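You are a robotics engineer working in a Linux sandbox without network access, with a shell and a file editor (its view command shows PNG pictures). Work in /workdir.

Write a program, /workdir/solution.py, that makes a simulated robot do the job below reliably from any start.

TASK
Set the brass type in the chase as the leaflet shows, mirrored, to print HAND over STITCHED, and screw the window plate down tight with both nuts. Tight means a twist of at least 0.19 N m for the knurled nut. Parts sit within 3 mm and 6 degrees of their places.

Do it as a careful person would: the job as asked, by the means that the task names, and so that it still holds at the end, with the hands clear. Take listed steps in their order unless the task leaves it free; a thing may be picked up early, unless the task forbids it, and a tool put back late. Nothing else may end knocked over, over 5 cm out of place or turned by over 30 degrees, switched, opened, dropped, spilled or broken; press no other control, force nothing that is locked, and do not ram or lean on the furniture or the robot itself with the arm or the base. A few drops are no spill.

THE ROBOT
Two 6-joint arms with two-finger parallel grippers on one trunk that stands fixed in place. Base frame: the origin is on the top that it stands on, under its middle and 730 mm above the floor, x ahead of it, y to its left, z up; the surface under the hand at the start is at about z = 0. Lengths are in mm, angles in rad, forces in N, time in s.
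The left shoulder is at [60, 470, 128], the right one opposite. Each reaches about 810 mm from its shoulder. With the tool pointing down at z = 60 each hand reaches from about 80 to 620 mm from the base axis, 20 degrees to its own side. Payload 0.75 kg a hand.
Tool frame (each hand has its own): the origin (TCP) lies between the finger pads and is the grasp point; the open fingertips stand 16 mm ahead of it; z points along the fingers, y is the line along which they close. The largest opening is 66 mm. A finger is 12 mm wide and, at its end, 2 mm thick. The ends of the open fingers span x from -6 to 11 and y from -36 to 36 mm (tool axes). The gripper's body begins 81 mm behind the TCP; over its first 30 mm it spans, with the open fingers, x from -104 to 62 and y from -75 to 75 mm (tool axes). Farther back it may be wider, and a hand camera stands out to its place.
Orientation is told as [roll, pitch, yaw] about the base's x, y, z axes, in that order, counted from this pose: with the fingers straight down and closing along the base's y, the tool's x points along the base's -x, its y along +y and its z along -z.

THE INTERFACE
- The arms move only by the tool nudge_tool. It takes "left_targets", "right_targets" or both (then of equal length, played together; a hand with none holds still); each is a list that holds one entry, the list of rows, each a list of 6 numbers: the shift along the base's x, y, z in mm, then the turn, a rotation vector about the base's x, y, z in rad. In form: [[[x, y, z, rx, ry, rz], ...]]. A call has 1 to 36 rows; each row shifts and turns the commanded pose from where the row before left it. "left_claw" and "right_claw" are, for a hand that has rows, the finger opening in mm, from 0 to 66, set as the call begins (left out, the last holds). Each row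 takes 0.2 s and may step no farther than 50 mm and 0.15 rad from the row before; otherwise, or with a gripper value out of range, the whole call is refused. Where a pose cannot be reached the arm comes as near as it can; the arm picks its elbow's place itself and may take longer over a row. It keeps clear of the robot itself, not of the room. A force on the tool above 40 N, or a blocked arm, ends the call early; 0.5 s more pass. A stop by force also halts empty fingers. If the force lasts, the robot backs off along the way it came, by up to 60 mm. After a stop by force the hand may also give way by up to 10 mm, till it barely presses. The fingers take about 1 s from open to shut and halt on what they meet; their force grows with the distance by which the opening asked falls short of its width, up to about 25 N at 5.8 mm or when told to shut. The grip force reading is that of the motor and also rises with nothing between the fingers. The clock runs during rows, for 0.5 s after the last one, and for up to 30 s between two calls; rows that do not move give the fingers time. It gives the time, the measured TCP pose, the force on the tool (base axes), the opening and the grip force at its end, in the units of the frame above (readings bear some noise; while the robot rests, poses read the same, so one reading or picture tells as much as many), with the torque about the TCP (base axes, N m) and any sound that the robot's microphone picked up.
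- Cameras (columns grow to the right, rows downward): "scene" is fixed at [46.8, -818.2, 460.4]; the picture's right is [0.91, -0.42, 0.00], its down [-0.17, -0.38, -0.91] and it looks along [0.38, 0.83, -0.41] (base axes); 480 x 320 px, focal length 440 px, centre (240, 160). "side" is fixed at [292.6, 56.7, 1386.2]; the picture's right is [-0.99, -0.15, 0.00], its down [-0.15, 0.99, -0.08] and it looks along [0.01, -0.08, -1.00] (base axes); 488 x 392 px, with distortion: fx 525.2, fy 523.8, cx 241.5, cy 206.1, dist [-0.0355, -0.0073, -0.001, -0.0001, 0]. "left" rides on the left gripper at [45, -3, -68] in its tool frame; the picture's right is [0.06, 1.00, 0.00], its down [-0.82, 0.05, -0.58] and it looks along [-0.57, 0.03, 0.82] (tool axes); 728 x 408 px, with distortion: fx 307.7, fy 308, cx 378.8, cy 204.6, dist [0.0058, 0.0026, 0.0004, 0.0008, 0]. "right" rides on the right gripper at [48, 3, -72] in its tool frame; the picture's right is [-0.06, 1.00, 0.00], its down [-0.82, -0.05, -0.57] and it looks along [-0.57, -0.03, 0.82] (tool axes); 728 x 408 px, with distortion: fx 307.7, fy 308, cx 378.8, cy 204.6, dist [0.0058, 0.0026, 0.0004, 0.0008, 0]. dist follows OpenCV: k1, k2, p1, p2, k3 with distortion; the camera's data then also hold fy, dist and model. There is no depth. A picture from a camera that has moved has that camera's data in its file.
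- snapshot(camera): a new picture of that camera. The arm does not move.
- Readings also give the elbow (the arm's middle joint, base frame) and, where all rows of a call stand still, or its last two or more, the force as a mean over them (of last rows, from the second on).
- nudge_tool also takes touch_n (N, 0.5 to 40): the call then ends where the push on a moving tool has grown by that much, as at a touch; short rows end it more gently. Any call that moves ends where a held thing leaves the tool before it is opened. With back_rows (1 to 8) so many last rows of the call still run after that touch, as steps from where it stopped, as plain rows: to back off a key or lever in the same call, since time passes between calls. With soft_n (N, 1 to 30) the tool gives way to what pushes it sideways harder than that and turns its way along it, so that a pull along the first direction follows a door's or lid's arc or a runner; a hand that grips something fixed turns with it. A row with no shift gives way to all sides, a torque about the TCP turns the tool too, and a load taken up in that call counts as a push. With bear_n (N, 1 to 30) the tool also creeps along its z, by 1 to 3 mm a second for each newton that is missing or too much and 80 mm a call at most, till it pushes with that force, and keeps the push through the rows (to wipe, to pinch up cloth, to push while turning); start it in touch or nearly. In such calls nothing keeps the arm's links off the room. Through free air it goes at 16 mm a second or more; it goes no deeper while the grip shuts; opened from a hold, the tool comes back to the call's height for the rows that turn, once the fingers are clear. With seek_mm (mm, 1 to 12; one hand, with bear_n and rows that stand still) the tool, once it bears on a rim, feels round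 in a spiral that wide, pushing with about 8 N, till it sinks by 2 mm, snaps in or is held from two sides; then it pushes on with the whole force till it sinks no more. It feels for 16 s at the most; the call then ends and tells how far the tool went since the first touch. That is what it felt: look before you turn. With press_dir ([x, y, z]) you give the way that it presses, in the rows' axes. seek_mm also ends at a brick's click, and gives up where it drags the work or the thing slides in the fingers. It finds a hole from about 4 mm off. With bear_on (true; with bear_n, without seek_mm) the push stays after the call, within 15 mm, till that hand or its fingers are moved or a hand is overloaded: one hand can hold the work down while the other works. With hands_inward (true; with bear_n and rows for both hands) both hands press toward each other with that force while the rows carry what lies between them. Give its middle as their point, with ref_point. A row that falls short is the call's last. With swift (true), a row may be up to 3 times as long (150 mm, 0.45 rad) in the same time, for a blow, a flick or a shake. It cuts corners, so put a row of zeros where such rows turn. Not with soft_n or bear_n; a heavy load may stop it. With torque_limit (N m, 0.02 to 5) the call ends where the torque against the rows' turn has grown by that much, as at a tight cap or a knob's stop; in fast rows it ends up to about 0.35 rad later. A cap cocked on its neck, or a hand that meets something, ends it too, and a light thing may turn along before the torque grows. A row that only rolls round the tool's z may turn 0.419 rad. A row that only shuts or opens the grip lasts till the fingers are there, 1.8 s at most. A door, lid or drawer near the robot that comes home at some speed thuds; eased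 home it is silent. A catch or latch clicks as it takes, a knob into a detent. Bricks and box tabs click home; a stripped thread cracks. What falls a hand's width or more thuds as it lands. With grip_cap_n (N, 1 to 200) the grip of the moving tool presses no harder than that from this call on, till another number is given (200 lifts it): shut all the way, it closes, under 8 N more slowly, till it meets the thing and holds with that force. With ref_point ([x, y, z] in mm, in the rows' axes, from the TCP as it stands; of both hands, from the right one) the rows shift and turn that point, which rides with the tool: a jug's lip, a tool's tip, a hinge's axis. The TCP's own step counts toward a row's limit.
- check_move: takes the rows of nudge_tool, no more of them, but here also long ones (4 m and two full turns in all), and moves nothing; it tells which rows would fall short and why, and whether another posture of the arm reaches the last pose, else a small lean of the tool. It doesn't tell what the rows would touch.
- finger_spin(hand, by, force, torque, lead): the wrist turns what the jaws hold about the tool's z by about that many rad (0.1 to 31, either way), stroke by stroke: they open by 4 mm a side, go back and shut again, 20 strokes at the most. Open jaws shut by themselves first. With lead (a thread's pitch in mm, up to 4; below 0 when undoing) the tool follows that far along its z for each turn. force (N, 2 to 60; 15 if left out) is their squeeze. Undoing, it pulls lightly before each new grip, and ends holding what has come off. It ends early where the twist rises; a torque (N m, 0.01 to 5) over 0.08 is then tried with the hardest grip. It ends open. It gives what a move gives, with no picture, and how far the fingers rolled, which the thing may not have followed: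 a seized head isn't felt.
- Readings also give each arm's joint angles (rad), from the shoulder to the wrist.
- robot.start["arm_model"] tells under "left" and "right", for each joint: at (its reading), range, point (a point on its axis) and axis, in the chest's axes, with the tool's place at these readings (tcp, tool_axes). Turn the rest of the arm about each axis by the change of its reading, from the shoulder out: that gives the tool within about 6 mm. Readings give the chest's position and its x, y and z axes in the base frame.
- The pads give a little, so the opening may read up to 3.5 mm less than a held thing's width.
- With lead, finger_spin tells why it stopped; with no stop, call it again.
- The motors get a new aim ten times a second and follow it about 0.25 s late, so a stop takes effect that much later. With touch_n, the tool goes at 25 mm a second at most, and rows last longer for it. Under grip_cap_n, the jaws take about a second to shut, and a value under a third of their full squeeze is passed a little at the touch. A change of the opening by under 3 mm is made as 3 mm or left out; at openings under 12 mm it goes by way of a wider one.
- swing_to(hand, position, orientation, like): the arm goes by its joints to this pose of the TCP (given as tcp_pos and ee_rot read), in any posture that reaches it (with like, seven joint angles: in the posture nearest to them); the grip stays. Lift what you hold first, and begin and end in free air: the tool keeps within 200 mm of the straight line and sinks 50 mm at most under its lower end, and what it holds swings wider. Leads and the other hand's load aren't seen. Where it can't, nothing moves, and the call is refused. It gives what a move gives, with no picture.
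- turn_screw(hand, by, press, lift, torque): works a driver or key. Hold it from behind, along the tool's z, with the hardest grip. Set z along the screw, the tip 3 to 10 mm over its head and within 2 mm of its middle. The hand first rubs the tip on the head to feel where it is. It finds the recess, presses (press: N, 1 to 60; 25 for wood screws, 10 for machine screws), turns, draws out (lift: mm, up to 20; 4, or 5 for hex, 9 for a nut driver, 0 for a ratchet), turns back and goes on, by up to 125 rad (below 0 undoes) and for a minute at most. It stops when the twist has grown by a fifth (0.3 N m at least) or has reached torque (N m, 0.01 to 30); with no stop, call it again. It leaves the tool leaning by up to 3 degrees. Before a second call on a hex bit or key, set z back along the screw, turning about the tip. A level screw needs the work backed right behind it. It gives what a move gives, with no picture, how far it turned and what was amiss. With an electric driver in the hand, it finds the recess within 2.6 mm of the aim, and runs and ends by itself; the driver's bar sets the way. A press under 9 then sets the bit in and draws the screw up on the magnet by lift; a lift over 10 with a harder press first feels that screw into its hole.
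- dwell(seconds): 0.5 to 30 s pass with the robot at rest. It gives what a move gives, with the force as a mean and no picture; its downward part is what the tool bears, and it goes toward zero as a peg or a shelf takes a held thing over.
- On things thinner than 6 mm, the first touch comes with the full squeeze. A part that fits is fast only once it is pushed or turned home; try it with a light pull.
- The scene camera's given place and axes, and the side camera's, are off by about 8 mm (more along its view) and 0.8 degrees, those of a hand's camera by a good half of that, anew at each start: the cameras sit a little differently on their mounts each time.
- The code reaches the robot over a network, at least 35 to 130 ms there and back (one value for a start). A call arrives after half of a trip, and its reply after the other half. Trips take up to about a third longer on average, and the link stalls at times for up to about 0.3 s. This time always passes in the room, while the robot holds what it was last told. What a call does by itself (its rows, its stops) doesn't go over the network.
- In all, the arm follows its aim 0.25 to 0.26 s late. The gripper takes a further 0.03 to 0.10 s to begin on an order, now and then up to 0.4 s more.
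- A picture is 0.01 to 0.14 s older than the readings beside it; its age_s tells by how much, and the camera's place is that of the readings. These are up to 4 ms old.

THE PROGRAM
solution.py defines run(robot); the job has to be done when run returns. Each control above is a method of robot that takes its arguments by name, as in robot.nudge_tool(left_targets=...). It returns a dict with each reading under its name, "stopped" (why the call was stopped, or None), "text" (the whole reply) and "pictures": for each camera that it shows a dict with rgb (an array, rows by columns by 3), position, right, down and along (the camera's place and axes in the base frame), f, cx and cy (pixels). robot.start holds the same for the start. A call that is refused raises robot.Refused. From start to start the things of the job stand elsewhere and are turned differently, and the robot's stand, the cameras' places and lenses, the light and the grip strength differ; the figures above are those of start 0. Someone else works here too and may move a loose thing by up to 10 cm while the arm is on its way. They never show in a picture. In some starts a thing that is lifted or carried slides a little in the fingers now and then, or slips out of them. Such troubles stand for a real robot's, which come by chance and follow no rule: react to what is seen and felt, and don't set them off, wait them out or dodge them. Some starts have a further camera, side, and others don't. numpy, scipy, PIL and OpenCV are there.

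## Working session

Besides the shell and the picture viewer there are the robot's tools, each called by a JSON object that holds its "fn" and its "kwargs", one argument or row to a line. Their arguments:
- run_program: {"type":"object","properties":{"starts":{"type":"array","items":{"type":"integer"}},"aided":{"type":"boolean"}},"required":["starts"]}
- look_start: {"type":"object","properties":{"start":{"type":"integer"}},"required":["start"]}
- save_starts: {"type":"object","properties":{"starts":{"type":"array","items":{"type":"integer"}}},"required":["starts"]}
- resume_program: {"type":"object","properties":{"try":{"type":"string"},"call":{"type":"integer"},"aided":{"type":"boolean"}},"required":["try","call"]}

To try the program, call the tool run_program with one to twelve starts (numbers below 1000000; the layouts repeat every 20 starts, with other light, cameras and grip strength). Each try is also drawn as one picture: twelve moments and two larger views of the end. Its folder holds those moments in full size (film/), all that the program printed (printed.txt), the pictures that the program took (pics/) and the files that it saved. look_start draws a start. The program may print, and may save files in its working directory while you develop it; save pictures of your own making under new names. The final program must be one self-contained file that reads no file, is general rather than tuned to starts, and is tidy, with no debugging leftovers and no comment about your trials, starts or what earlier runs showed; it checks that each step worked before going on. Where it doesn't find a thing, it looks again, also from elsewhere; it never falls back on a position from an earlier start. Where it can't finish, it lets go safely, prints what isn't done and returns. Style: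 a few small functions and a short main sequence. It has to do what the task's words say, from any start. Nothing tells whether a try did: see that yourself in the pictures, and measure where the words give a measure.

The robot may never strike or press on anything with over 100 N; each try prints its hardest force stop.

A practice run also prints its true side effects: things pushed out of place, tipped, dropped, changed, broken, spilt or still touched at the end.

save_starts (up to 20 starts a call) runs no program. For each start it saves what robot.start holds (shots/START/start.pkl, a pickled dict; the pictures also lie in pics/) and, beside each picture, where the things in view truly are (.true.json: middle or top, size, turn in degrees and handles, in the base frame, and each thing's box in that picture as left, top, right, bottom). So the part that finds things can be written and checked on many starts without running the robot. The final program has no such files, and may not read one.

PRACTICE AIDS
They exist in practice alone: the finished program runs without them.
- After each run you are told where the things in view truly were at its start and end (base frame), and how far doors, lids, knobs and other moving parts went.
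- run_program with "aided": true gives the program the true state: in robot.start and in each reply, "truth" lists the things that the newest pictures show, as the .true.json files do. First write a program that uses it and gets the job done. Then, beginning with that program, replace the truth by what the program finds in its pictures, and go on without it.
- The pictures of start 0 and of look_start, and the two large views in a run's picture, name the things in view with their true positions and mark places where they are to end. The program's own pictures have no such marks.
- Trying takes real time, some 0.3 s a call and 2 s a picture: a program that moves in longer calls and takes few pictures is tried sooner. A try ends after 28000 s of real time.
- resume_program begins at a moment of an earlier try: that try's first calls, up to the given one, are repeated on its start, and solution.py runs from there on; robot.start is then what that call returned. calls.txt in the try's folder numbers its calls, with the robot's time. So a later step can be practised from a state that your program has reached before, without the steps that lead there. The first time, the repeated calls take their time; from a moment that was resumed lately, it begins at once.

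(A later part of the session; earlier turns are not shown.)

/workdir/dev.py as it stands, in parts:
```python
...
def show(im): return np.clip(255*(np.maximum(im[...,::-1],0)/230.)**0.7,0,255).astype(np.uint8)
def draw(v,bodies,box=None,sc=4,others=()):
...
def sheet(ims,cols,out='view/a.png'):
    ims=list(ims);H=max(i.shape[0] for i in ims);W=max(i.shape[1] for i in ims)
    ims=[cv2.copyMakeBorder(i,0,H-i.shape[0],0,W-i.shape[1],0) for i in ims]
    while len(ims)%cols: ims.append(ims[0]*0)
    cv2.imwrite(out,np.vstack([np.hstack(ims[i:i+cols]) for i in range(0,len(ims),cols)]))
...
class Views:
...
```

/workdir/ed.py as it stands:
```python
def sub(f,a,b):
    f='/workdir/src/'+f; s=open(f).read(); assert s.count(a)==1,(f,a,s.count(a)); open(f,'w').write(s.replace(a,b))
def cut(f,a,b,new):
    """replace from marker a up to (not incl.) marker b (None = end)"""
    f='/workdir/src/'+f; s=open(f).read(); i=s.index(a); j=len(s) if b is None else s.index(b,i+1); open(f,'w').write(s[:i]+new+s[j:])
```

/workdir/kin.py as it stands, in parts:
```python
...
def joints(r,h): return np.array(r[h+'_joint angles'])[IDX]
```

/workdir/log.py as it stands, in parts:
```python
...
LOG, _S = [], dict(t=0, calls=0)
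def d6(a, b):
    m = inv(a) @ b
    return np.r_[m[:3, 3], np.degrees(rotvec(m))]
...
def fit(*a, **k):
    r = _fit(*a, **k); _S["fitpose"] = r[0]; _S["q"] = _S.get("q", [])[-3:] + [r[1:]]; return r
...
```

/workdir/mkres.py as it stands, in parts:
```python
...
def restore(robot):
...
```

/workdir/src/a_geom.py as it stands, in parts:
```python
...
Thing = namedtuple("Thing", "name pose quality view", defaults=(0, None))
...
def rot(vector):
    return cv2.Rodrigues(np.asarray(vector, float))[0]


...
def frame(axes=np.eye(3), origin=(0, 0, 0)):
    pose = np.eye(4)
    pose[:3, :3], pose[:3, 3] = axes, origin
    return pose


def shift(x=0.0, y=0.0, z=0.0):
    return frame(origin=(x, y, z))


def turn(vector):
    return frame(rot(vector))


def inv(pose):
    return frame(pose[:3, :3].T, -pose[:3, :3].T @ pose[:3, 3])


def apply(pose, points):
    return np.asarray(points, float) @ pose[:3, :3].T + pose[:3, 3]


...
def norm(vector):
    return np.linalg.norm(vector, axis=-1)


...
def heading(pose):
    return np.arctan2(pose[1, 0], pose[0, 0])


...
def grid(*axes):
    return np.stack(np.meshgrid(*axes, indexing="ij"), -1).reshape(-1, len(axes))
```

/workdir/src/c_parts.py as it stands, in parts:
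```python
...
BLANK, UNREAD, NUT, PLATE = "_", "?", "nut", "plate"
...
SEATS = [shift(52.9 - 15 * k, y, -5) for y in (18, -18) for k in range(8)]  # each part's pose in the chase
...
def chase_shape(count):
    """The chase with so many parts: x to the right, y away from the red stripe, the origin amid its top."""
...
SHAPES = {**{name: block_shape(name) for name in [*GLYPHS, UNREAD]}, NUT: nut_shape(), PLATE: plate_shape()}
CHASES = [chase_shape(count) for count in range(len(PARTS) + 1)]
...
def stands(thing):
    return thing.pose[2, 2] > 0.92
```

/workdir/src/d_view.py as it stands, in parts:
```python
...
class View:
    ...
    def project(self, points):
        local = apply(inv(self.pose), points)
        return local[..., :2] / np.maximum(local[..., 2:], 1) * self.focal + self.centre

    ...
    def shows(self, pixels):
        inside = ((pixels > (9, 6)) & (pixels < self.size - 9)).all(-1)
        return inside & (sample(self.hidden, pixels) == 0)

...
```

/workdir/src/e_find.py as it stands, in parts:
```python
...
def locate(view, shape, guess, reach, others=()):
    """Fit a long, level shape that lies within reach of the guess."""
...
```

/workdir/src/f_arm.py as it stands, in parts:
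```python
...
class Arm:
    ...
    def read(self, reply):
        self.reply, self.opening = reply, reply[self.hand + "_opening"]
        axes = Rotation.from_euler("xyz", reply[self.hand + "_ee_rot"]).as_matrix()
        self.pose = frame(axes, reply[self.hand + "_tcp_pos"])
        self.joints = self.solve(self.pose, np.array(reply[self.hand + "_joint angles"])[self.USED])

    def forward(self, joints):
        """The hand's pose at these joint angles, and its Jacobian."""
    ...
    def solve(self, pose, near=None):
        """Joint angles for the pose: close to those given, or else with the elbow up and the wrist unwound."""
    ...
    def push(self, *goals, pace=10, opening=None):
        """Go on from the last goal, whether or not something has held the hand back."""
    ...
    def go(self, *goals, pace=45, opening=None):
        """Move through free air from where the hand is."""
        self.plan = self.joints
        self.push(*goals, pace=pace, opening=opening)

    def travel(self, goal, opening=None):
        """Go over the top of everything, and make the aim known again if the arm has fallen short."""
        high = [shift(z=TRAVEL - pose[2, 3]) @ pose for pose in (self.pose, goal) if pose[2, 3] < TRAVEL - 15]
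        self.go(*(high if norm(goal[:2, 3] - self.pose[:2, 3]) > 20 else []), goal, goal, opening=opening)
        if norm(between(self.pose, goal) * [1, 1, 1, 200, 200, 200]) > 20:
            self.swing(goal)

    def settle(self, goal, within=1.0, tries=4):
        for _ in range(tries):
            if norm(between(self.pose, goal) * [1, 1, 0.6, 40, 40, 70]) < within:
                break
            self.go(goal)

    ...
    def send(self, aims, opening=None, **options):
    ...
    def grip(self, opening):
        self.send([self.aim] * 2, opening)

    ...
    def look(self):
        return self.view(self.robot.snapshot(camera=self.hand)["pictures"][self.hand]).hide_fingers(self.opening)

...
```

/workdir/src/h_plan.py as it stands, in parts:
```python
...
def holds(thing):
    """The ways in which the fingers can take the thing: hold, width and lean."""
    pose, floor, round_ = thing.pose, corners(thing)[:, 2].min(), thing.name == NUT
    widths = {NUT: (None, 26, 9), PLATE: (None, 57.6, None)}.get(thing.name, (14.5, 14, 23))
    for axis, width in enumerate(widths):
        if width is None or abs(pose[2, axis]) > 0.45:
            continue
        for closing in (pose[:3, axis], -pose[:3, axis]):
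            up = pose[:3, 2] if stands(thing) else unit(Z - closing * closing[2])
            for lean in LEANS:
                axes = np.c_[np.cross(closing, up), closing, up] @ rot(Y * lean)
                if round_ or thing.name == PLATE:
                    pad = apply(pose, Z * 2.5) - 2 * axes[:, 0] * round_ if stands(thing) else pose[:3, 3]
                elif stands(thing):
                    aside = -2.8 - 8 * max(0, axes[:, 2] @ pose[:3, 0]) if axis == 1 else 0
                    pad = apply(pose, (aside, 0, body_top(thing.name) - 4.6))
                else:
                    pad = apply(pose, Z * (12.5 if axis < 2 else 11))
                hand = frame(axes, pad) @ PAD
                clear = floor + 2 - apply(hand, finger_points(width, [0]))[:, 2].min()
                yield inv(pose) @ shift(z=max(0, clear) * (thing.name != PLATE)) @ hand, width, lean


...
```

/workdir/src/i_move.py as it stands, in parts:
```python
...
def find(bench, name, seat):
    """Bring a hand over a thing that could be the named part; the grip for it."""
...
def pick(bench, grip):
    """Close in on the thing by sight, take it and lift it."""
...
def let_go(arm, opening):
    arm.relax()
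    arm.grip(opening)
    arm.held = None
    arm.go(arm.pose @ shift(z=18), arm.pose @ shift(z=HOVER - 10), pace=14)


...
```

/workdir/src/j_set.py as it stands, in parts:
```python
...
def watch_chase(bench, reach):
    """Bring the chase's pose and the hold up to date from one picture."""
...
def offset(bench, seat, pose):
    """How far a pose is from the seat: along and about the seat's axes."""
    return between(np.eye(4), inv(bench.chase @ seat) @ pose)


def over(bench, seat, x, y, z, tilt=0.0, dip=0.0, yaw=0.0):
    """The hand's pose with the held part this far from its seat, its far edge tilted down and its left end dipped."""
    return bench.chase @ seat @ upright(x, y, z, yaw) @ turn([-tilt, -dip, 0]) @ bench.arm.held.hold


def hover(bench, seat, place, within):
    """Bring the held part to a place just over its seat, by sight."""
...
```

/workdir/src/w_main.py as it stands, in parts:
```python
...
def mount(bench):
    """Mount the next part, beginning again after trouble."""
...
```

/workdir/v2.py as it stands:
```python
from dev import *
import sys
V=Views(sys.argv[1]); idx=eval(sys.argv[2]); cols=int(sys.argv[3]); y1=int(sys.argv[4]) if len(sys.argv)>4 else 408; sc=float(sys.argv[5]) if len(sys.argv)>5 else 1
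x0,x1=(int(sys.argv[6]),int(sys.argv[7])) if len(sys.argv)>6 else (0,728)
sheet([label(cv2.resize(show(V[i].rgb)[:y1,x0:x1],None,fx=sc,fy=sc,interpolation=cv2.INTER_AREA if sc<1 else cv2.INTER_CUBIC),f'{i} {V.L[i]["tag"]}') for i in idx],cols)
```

```bash
cd /workdir && python3 v2.py 012 "[0,3,4,5,8,9,10,18]" 2 408 0.9
```

```text
(no output)
```

View /workdir/view/a.png

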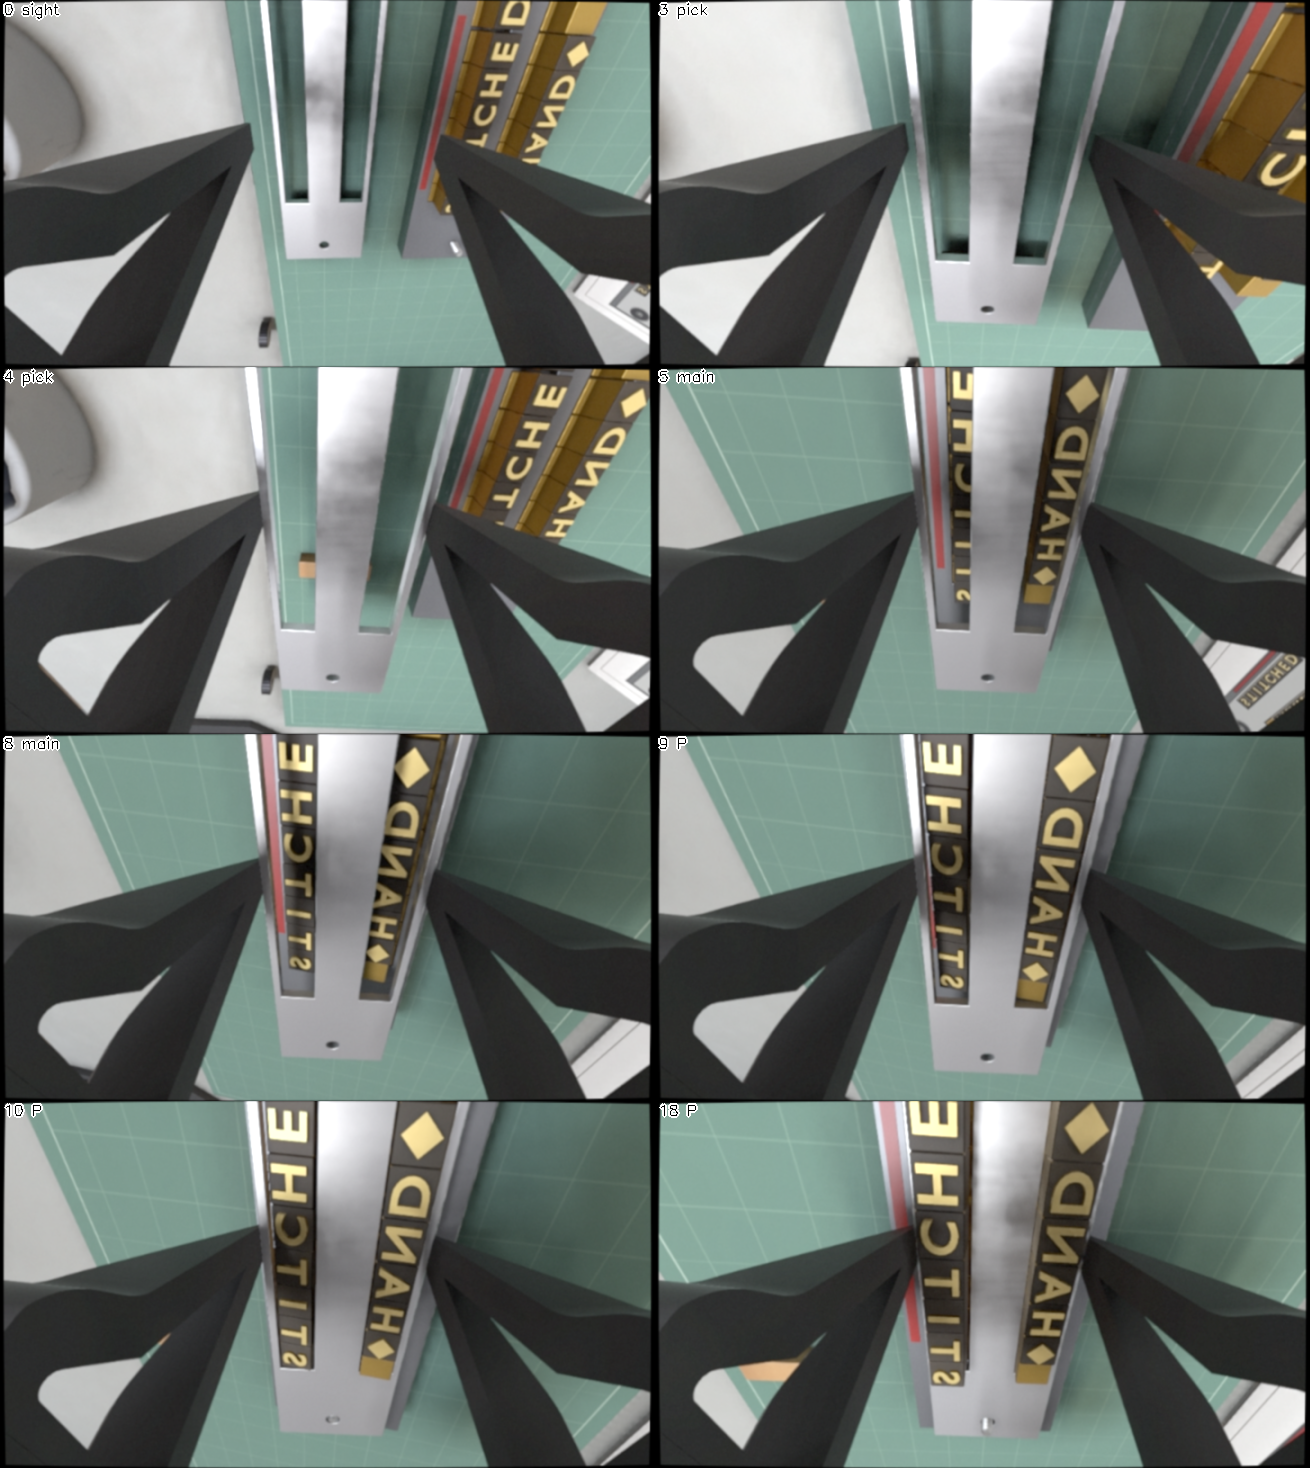

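```bash
cd /workdir
cat > src/k_clamp.py <<'EOF'


def set_plate(bench, seat):
    """Hook the far window over its row, then rock the plate level so that the near row and the studs pass too."""
    arm, slant = bench.arm, (0.17, 0.015)
    for firm in (3, 5, 4):
        hover(bench, seat, (-2.5, 2.5, 27, *slant), (1.5, 1.5, 4))
        arm.go(over(bench, seat, -2.5, 2.5, 20, *slant), pace=4)
        steps = [(-2.5, 2.5, 16, *slant), (-2.5, -1 - firm, 14, *slant), (1 + firm, -firm, 13, *slant), (0, firm, 12, 0.17),
                 (0, firm, 11, 0.06), (0, -firm, 10, 0.06), (0, -firm, 9), (0, firm, 8), (0, 0, 5)]
        for _ in range(3):
            arm.push(*[over(bench, seat, *step) for step in steps], pace=3)
            watch_chase(bench, 2)
            x, y, z = offset(bench, seat, arm.held.thing.pose)[:3]
            if z < 7.5:
                let_go(arm, 66)
                return True
            steps = [(firm * np.cos(a), firm * np.sin(a), z - 4, 0, 0, 0.012 * np.sin(2.5 * a)) for a in np.arange(13)]
            steps.append((0, 0, z - 7))
        arm.go(shift(z=12) @ arm.pose, pace=6)
    return False


def screw_on(bench, seat):
    return False
EOF
python3 - <<'EOF'
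from ed import *
sub('h_plan.py',"pad = apply(pose, Z * 2.5) - 2 * axes[:, 0] * round_ if stands(thing) else pose[:3, 3]","pad = apply(pose, Z * 2.5) - 3 * axes[:, 0] * round_ if stands(thing) else pose[:3, 3]")
EOF
cat > x2.py <<'EOF'


def main(robot):
    bench = restore(robot)
    mount(bench)
    seat = _S["seat"] = SEATS[bench.count]
    pick(bench, find(bench, NUT, seat))
    arm = bench.arm
    print(arm.ranges)
    def info(tag):
        r = arm.reply
        print("   ", tag, "t %.1f" % r["time"], "j6 %.3f aim %.3f" % (arm.joints[5], arm.solve(arm.aim, arm.joints)[5]), "op %.1f" % arm.opening, "F", r[arm.hand + "_wrist_force"], "M", r[arm.hand + "_moment"], "pos", arm.pose[:3, 3], "|", r["stopped"], [k for k in r if "sound" in k and r[k]])
    def roll(angle, pace=0.41, **options):
        count = int(abs(angle) / pace) + 1
        row = [0, 0, 0, *(arm.aim[:3, 2] * angle / count).tolist()]
        arm.read(robot.nudge_tool(**{arm.hand + "_targets": [[row] * count]}, **options))
        arm.aim = arm.aim @ turn(Z * angle)
        info("roll %.2f" % angle)
        if arm.reply["stopped"]:
            print(arm.reply["text"])
            arm.aim = arm.pose
    sense = np.sign(arm.forward(arm.joints)[1][5, 5])
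    def wound(j):
        hand = over(bench, seat, 0, 0, 0)
        return (j * sense - arm.solve(hand)[5]) * sense
    yaw = wound(2.0)
    print("sense", sense, "yaw", yaw)
    seat = _S["seat"] = seat @ turn(Z * yaw)
    arm.travel(over(bench, seat, 0, 0, 45))
    watch_chase(bench, 33)
    hover(bench, seat, (0, 0, 15), (0.7, 0.7, 2.5))
    arm.go(over(bench, seat, 0, 0, 11), pace=3)
    arm.push(over(bench, seat, 0, 0, 6), pace=2)
    info("down"); watch_chase(bench, 2)
    for k in range(4):
        roll(-1.2)
        watch_chase(bench, 8)
    thing = arm.held.thing
    for k in range(14):
        arm.grip(36); arm.held = None; info("open")
        roll(5.6 if k else 4.8)
        view = watch_chase(bench, 8)
        pose, share, count = fit(view, SHAPES[NUT], bench.chase @ seat @ shift(z=offset(bench, seat, thing.pose)[2]), [1, 1, 3, .02, .02, .0002], [(CHASES[bench.count], bench.chase)])
        thing = Thing(NUT, pose)
        print("   NUT", k, d6(bench.chase @ seat, pose), "%.2f/%d" % (share, count), "hand", d6(pose, arm.pose)[:5])
        goal = frame(pose[:3, :3] @ rot(Z * heading(inv(pose) @ arm.pose)), apply(pose, Z * 13.5))
        arm.settle(goal, 1.0, 2)
        arm.send([arm.aim] * 2, 0, grip_cap_n=8); info("shut")
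        roll(-5.6, torque_limit=0.1)
        if arm.reply["stopped"]:
            break
    arm.look()
    robot.snapshot(camera="scene")
EOF
./build.sh log.py res.py x2.py
```

```text
1531 solution.py
```

{"fn": "resume_program", "kwargs": {
  "try": "011_start3",
  "call": 519,
  "aided": true
}}

```text
start 3: the program ran to its end; ended at 816 s after 170 calls; force stops 0; side effects: none; picture: runs/013_start3/film.png
truly, at the start (base frame, mm): type chase middle [302.0, -2.0, 29.0], turned -90.0 degrees; letter a block middle [299.0, 296.0, 27.0], turned 116.0 degrees; letter c block middle [242.0, 278.0, 27.0], turned -12.0 degrees; letter d block middle [426.0, 1.0, 27.0], turned -55.0 degrees; letter d block middle [387.0, 212.0, 27.0], turned -133.0 degrees; letter e block middle [366.0, 253.0, 27.0], turned -3.0 degrees; letter h block middle [386.0, 319.0, 27.0], turned -171.0 degrees; letter h block middle [428.0, 80.0, 27.0], turned -45.0 degrees; letter i block middle [433.0, 123.0, 27.0], turned -24.0 degrees; letter n block middle [412.0, -208.0, 27.0], turned -90.0 degrees; letter s block middle [244.0, -184.0, 27.0], turned -154.0 degrees; letter t block middle [284.0, -278.0, 27.0], turned 159.0 degrees; letter t block middle [432.0, -313.0, 27.0], turned 18.0 degrees; blank spacing block middle [376.0, -15.0, 25.0], turned 118.0 degrees; blank spacing block middle [425.0, -124.0, 25.0], turned 63.0 degrees; lozenge block middle [383.0, -305.0, 27.0], turned -128.0 degrees
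truly, at the end (base frame, mm): type chase middle [302.0, -3.0, 29.0], turned -90.0 degrees; letter a block middle [319.0, -11.0, 37.0], turned -90.0 degrees; letter c block middle [284.0, 4.0, 37.0], turned -90.0 degrees; letter d block middle [284.0, 50.0, 37.0], turned -90.0 degrees; letter e block middle [284.0, 33.0, 37.0], turned -90.0 degrees; letter h block middle [284.0, 19.0, 37.0], turned 90.0 degrees; letter h block middle [319.0, -26.0, 37.0], turned -90.0 degrees; letter i block middle [283.0, -26.0, 37.0], turned -90.0 degrees; letter n block middle [320.0, 4.0, 37.0], turned -90.0 degrees; letter s block middle [283.0, -56.0, 37.0], turned 90.0 degrees; letter t block middle [283.0, -41.0, 37.0], turned -90.0 degrees; letter t block middle [283.0, -11.0, 37.0], turned -90.0 degrees; blank spacing block middle [319.0, -56.0, 35.0], turned -90.0 degrees; lozenge block middle [320.0, 33.0, 37.0], turned 90.0 degrees; lozenge block middle [319.0, -41.0, 37.0], turned -90.0 degrees; window plate middle [301.0, -4.0, 34.0], turned -90.0 degrees
restored 16 left ['_ [ 401 -143   31   62] 0.87', 'nut [149 207  15  61] 1.00', 'plate [201   3  36  86] 0.87']
== plate 16  t=634 view 0 real 4 cpu 1
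  sight v0 plate [201   3  36  86] 0.87 -> plate [191   0  36  88] 0.85
  pick left cost 0.01 direct 1 lean None op 66 hold [ 3.5  0.  13.5  0.  -0.   0. ]
   held v4 op 57.3 off [-1.6 -0.  -0.2 -0.6  0.4  0.1]
    v5 [ 0.5 -5.  30.9  0.4  1.9 -0.2] q 0.35 0.77/393 C [295.1  -4.5  33.8 -92.1] F [ 0 -2  1]
    v6 [-2.5  0.7 19.7 -9.6 -0.5  0.3] q 0.51 0.69/315 C [296.7  -5.2  37.2 -92.1] F [-3  6 -2]
    v7 [-2.1  1.9 25.8 -9.8 -1.   0.1] q 0.56 0.73/380 C [296.1  -4.7  36.4 -92.2] F [-4  6 -2]
    v8 [ 0.7  0.   5.4  1.3 -1.2 -0.1] q 0.65 0.66/423 C [297.1  -3.5  34.8 -91.8] F [ 4 -4 -3]
   TROUBLE the chase is not where it was
  FIND CHASE
  SEARCH ['plate'] near [309.7   4.3  32.6] view 11
survey chase [304.1   3.2  31.7   2.1   1.1 -93.5] free 182
  nut~0.6 [488  29  22  -3] 0.92
  SEARCH ['plate'] near [309.7   4.3  32.6] view 31
survey chase [277.6 -12.4  36.   -4.9   0.3 -92.6] free 186
  nut [149 207  15  61] 1.00
  SEARCH ['plate'] near [309.7   4.3  32.6] view 51
survey chase [309.7   4.8  33.9   1.7   0.4 -93.8] free 204
  nut [152 200  17  62] 0.99
Traceback (most recent call last):
  File "solution.py", line 1454, in run
    try: globals().get("main", _run)(robot)
         ~~~~~~~~~~~~~~~~~~~~~~~~~~~^^^^^^^
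  File "solution.py", line 1483, in main
    mount(bench)
    ~~~~~^^^^^^^
  File "solution.py", line 1426, in w
    r = f(*a, **k)
  File "solution.py", line 1379, in mount
    if attempt(bench):
       ~~~~~~~^^^^^^^
  File "solution.py", line 1354, in attempt
    grip = find(bench, name, seat)
  File "solution.py", line 1140, in find
    raise Unfinished(f"the {title(name)} was not found within reach")
<run_path>.Unfinished: the plate was not found within reach
END t=815 calls 99 views 71 real 346 cpu 47
```

```bash
cd /workdir && cat > z1.py <<'EOF'
from dev import *
V=Views('013')
ims=[]
for i in (9,10):
    v=V[i]; c=v.l['chase']
    for cnt in (16,17):
        r=locate(v,CHASES[cnt],c,8); print(i,cnt,d6(c,r[0]),r[1:])
    ims+=[show(v.rgb)[:408],draw(v,[(CHASES[17],r[0])],(0,0,728,408),1)]
v=V[9]; r=locate(v,CHASES[17],v.l['chase'],8)
sheet(ims,2); a=cv2.imread('view/a.png')
b=draw(v,[(CHASES[17],r[0])],(200,0,564,300),4)
cv2.imwrite('view/a.png',np.vstack([a[:408],b]))
EOF
python3 z1.py
```

```text
9 16 [ 2.89 -4.11 -1.23 -0.29 -1.65 -0.57] (np.float64(0.37411764705882355), np.int64(477))
9 17 [ 2.36 -3.96 -0.01  0.09 -1.07 -0.7 ] (np.float64(0.5733333333333334), np.int64(559))
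10 16 [-8.3  12.41 -1.02  4.44  3.88 -1.94] (np.float64(0.6357758620689655), np.int64(590))
10 17 [-8.15 12.41 -0.9   4.38  3.78 -1.99] (np.float64(0.8085642317380353), np.int64(642))
```

View /workdir/view/a.png

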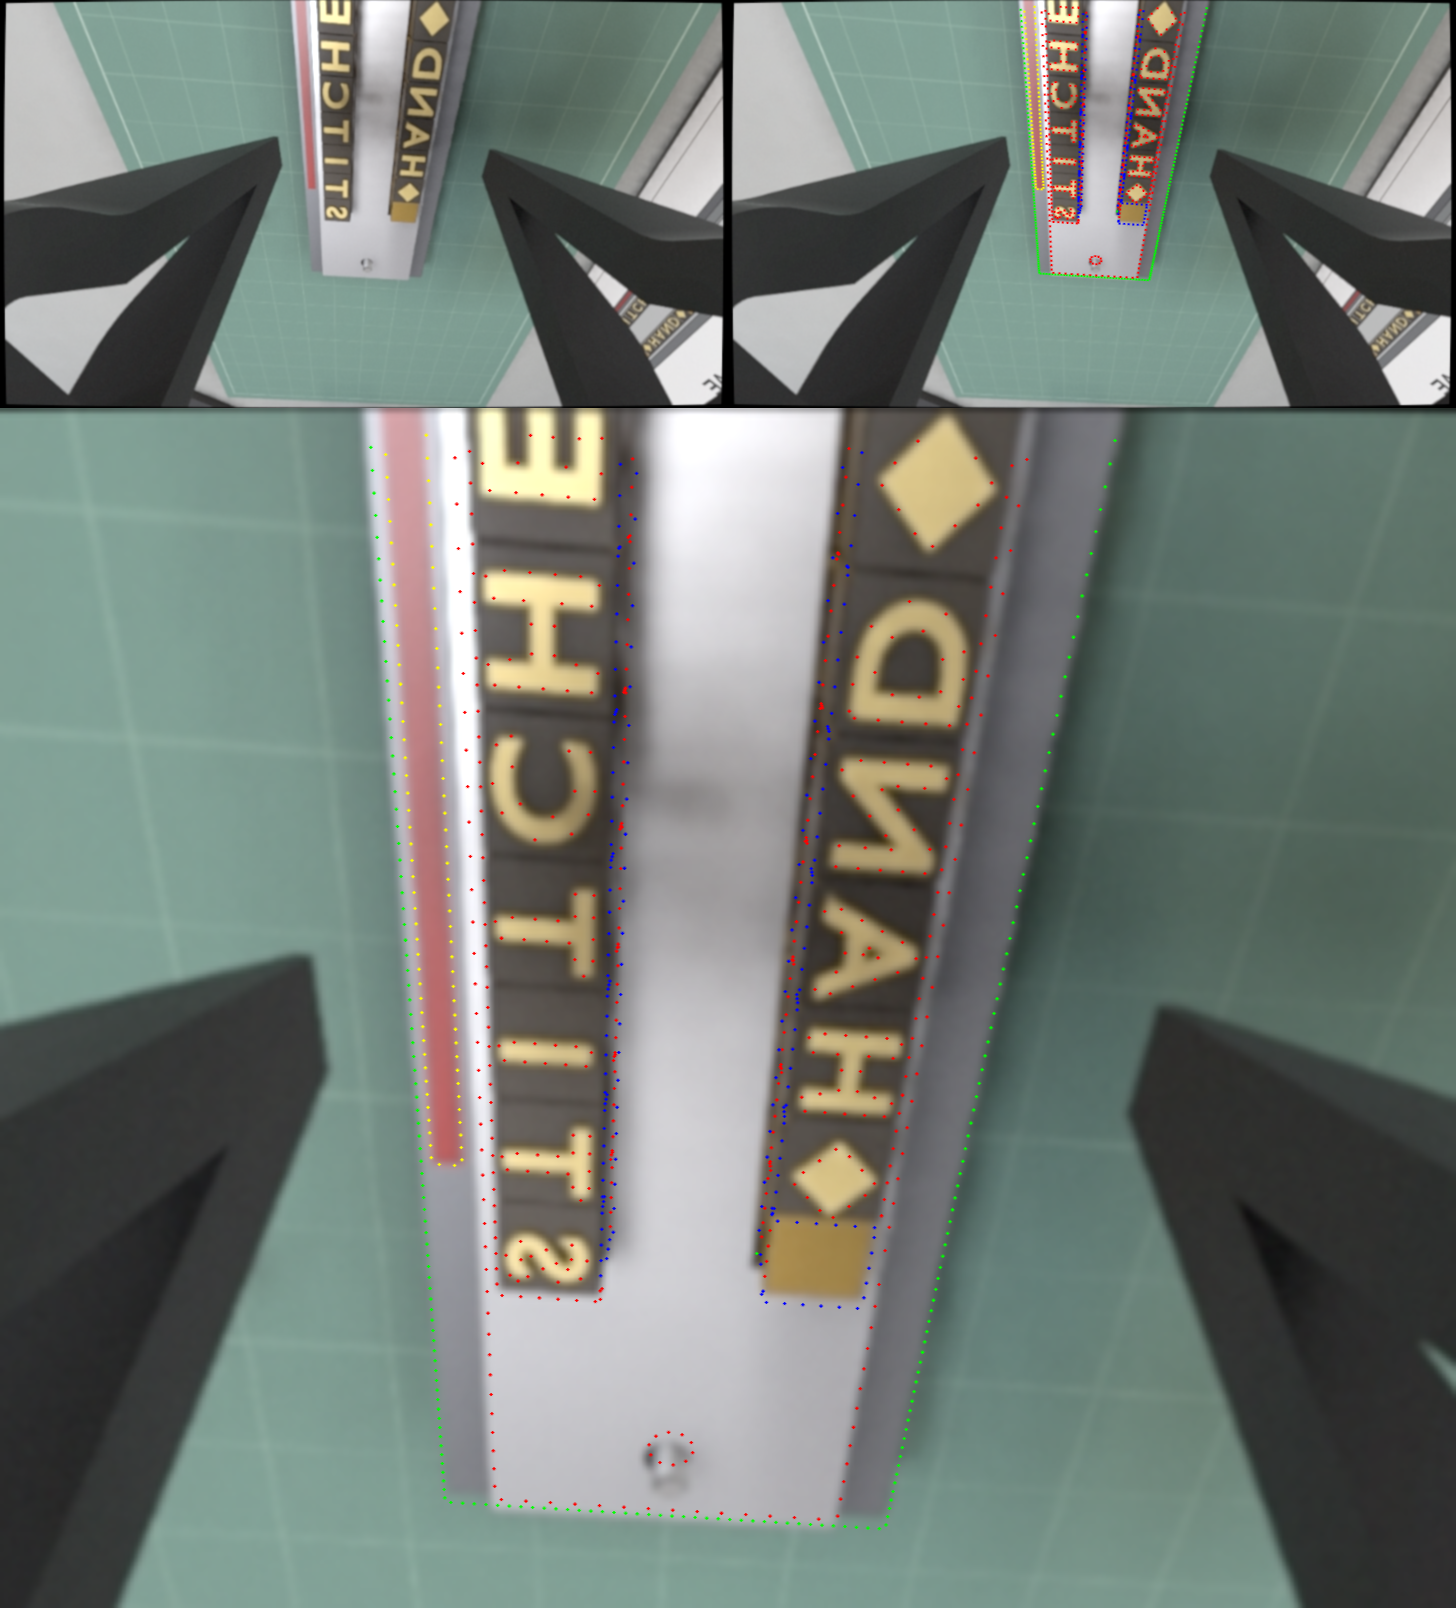

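```bash
cd /workdir && cat > z1.py <<'EOF'
from dev import *
V=Views('013')
c0=V.L[9]['chase']
bare=chase_shape(16)
for i in range(9,32):
    v=V[i]
    if v.shows(v.project(apply(c0,grid([-110,0,110],[-30,30],[0])))).mean()<0.45: continue
    c,s,n=locate(v,CHASES[17],c0,33)
    if s<0.55: continue
    p=c
    for it in range(3):
        p,s2,n2=fit(v,SHAPES[PLATE],p,[3,3,3,.02,.02,.02],[(bare,c)],(3,2,2))
        c,s1,n1=fit(v,bare,c,[3,3,3,.02,.02,.02],[(SHAPES[PLATE],p)],(3,2,2))
    print(i,v.h,'dist %.0f'%norm(v.eye-c[:3,3]),'%.2f/%d'%(s,n),'chase %.2f/%d plate %.2f/%d'%(s1,n1,s2,n2),d6(c,p))
EOF
python3 z1.py; python3 v2.py 013 "[10,11,16,17,18,19,27,28]" 2 408 0.95
```

```text
9 left dist 155 0.57/560 chase 0.66/501 plate 0.73/220 [ 0.82 -0.49  3.04  0.4  -0.2  -0.03]
10 right dist 272 0.81/642 chase 0.89/549 plate 0.76/230 [ 0.75 -0.64  3.    3.22  1.55  0.28]
18 left dist 263 0.71/805 chase 0.88/773 plate 0.48/240 [-0.91 -1.87  6.27 -1.74 -0.05  0.02]
20 left dist 323 0.61/325 chase 0.72/311 plate 0.52/125 [-0.39 -3.71  7.66 -0.29 -0.72  0.32]
28 right dist 260 0.73/793 chase 0.89/763 plate 0.50/252 [ 1.78 -2.03  6.56 -1.56 -0.24 -0.03]
30 right dist 324 0.70/501 chase 0.84/498 plate 0.45/138 [ 1.86 -5.82  9.05  0.12  0.23 -0.28]
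```

View /workdir/view/a.png

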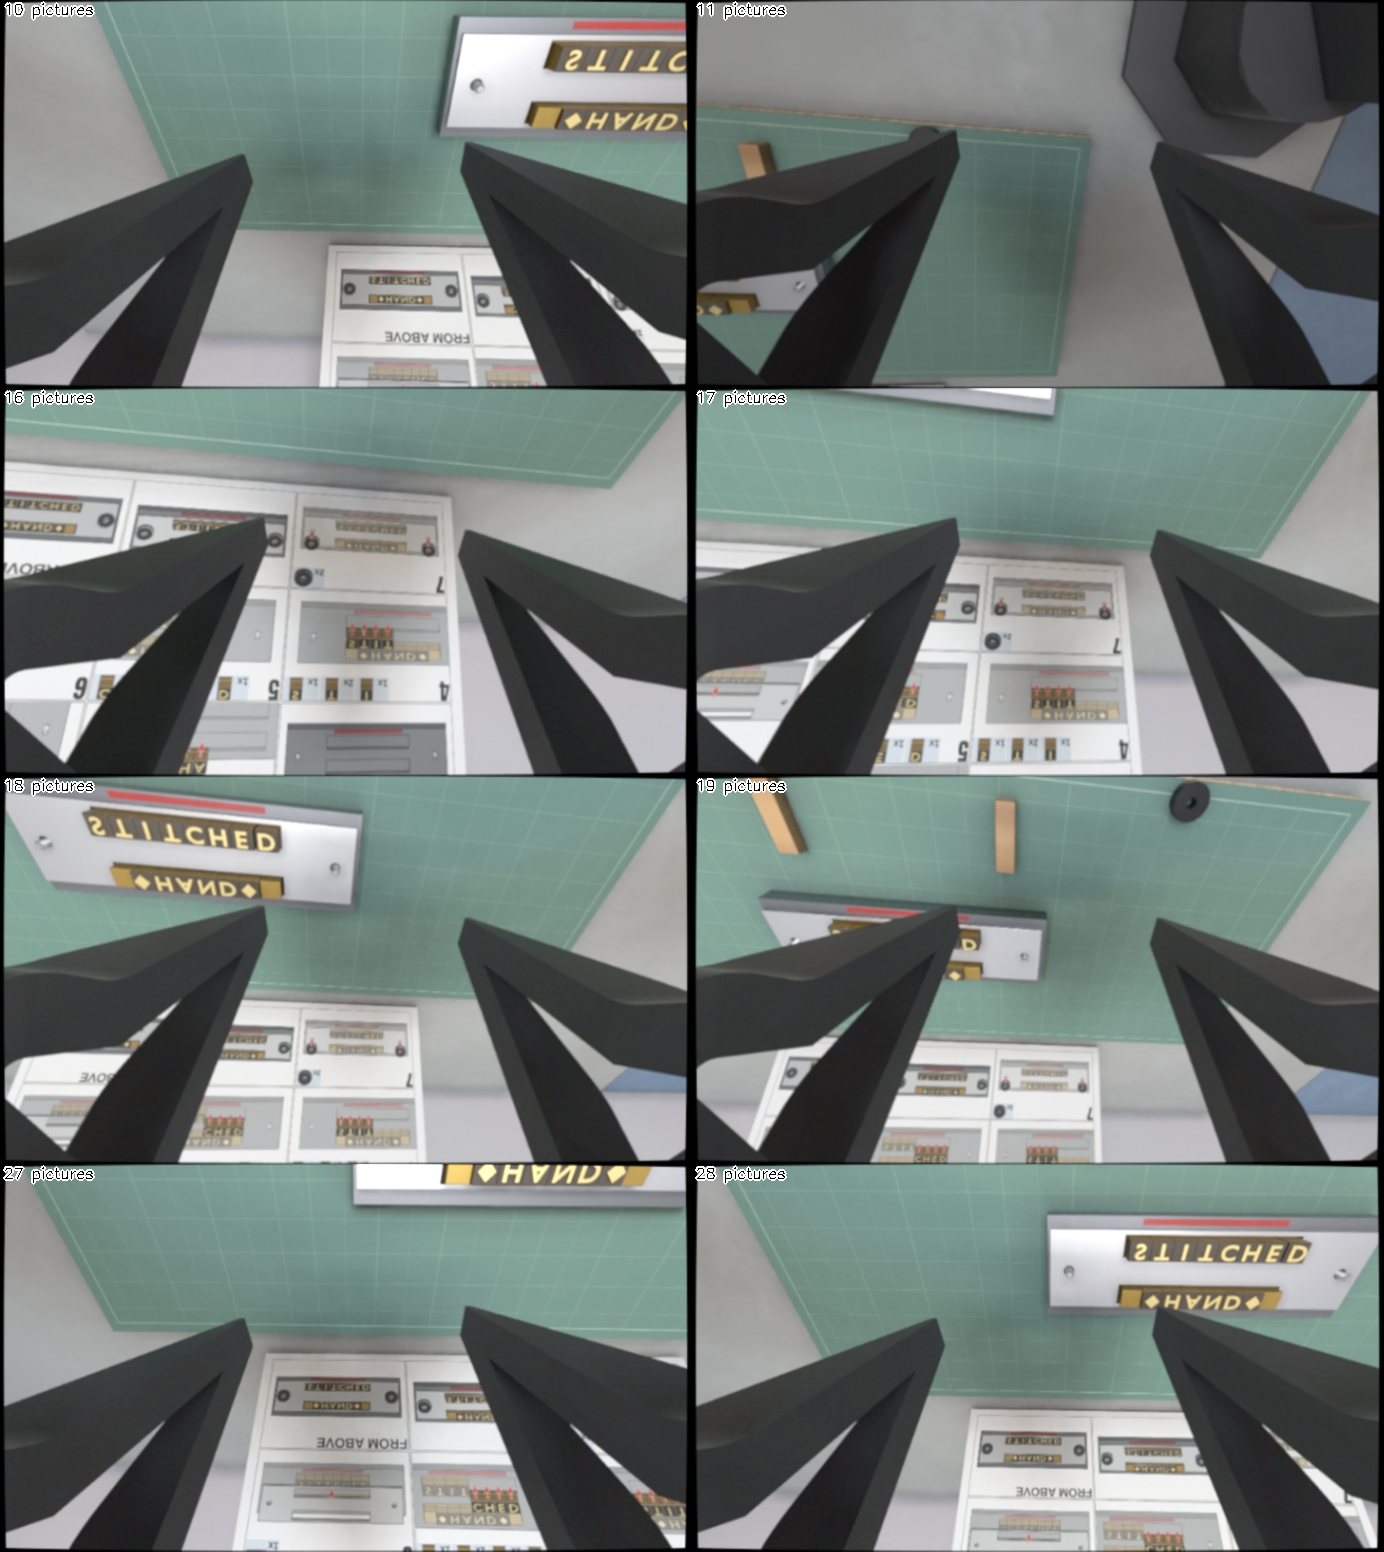

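```bash
cd /workdir && cat > z1.py <<'EOF'
from dev import *
V=Views('013'); W=Views('012')
def crop(v,b,s): return cv2.resize(show(v.rgb)[b[1]:b[3],b[0]:b[2]],None,fx=s,fy=s,interpolation=cv2.INTER_CUBIC)
a=crop(V[10],(450,0,728,160),5); b=crop(V[19],(70,100,390,230),4.3); c=crop(V[18],(100,0,400,150),4.6)
sheet([a,b,c],1)
EOF
python3 z1.py; ls runs/013_start3/film
```

```text
00_631s.png
01_631s.png
02_664s.png
03_664s.png
04_699s.png
05_699s.png
06_736s.png
07_736s.png
08_779s.png
09_779s.png
10_816s.png
11_816s.png
```

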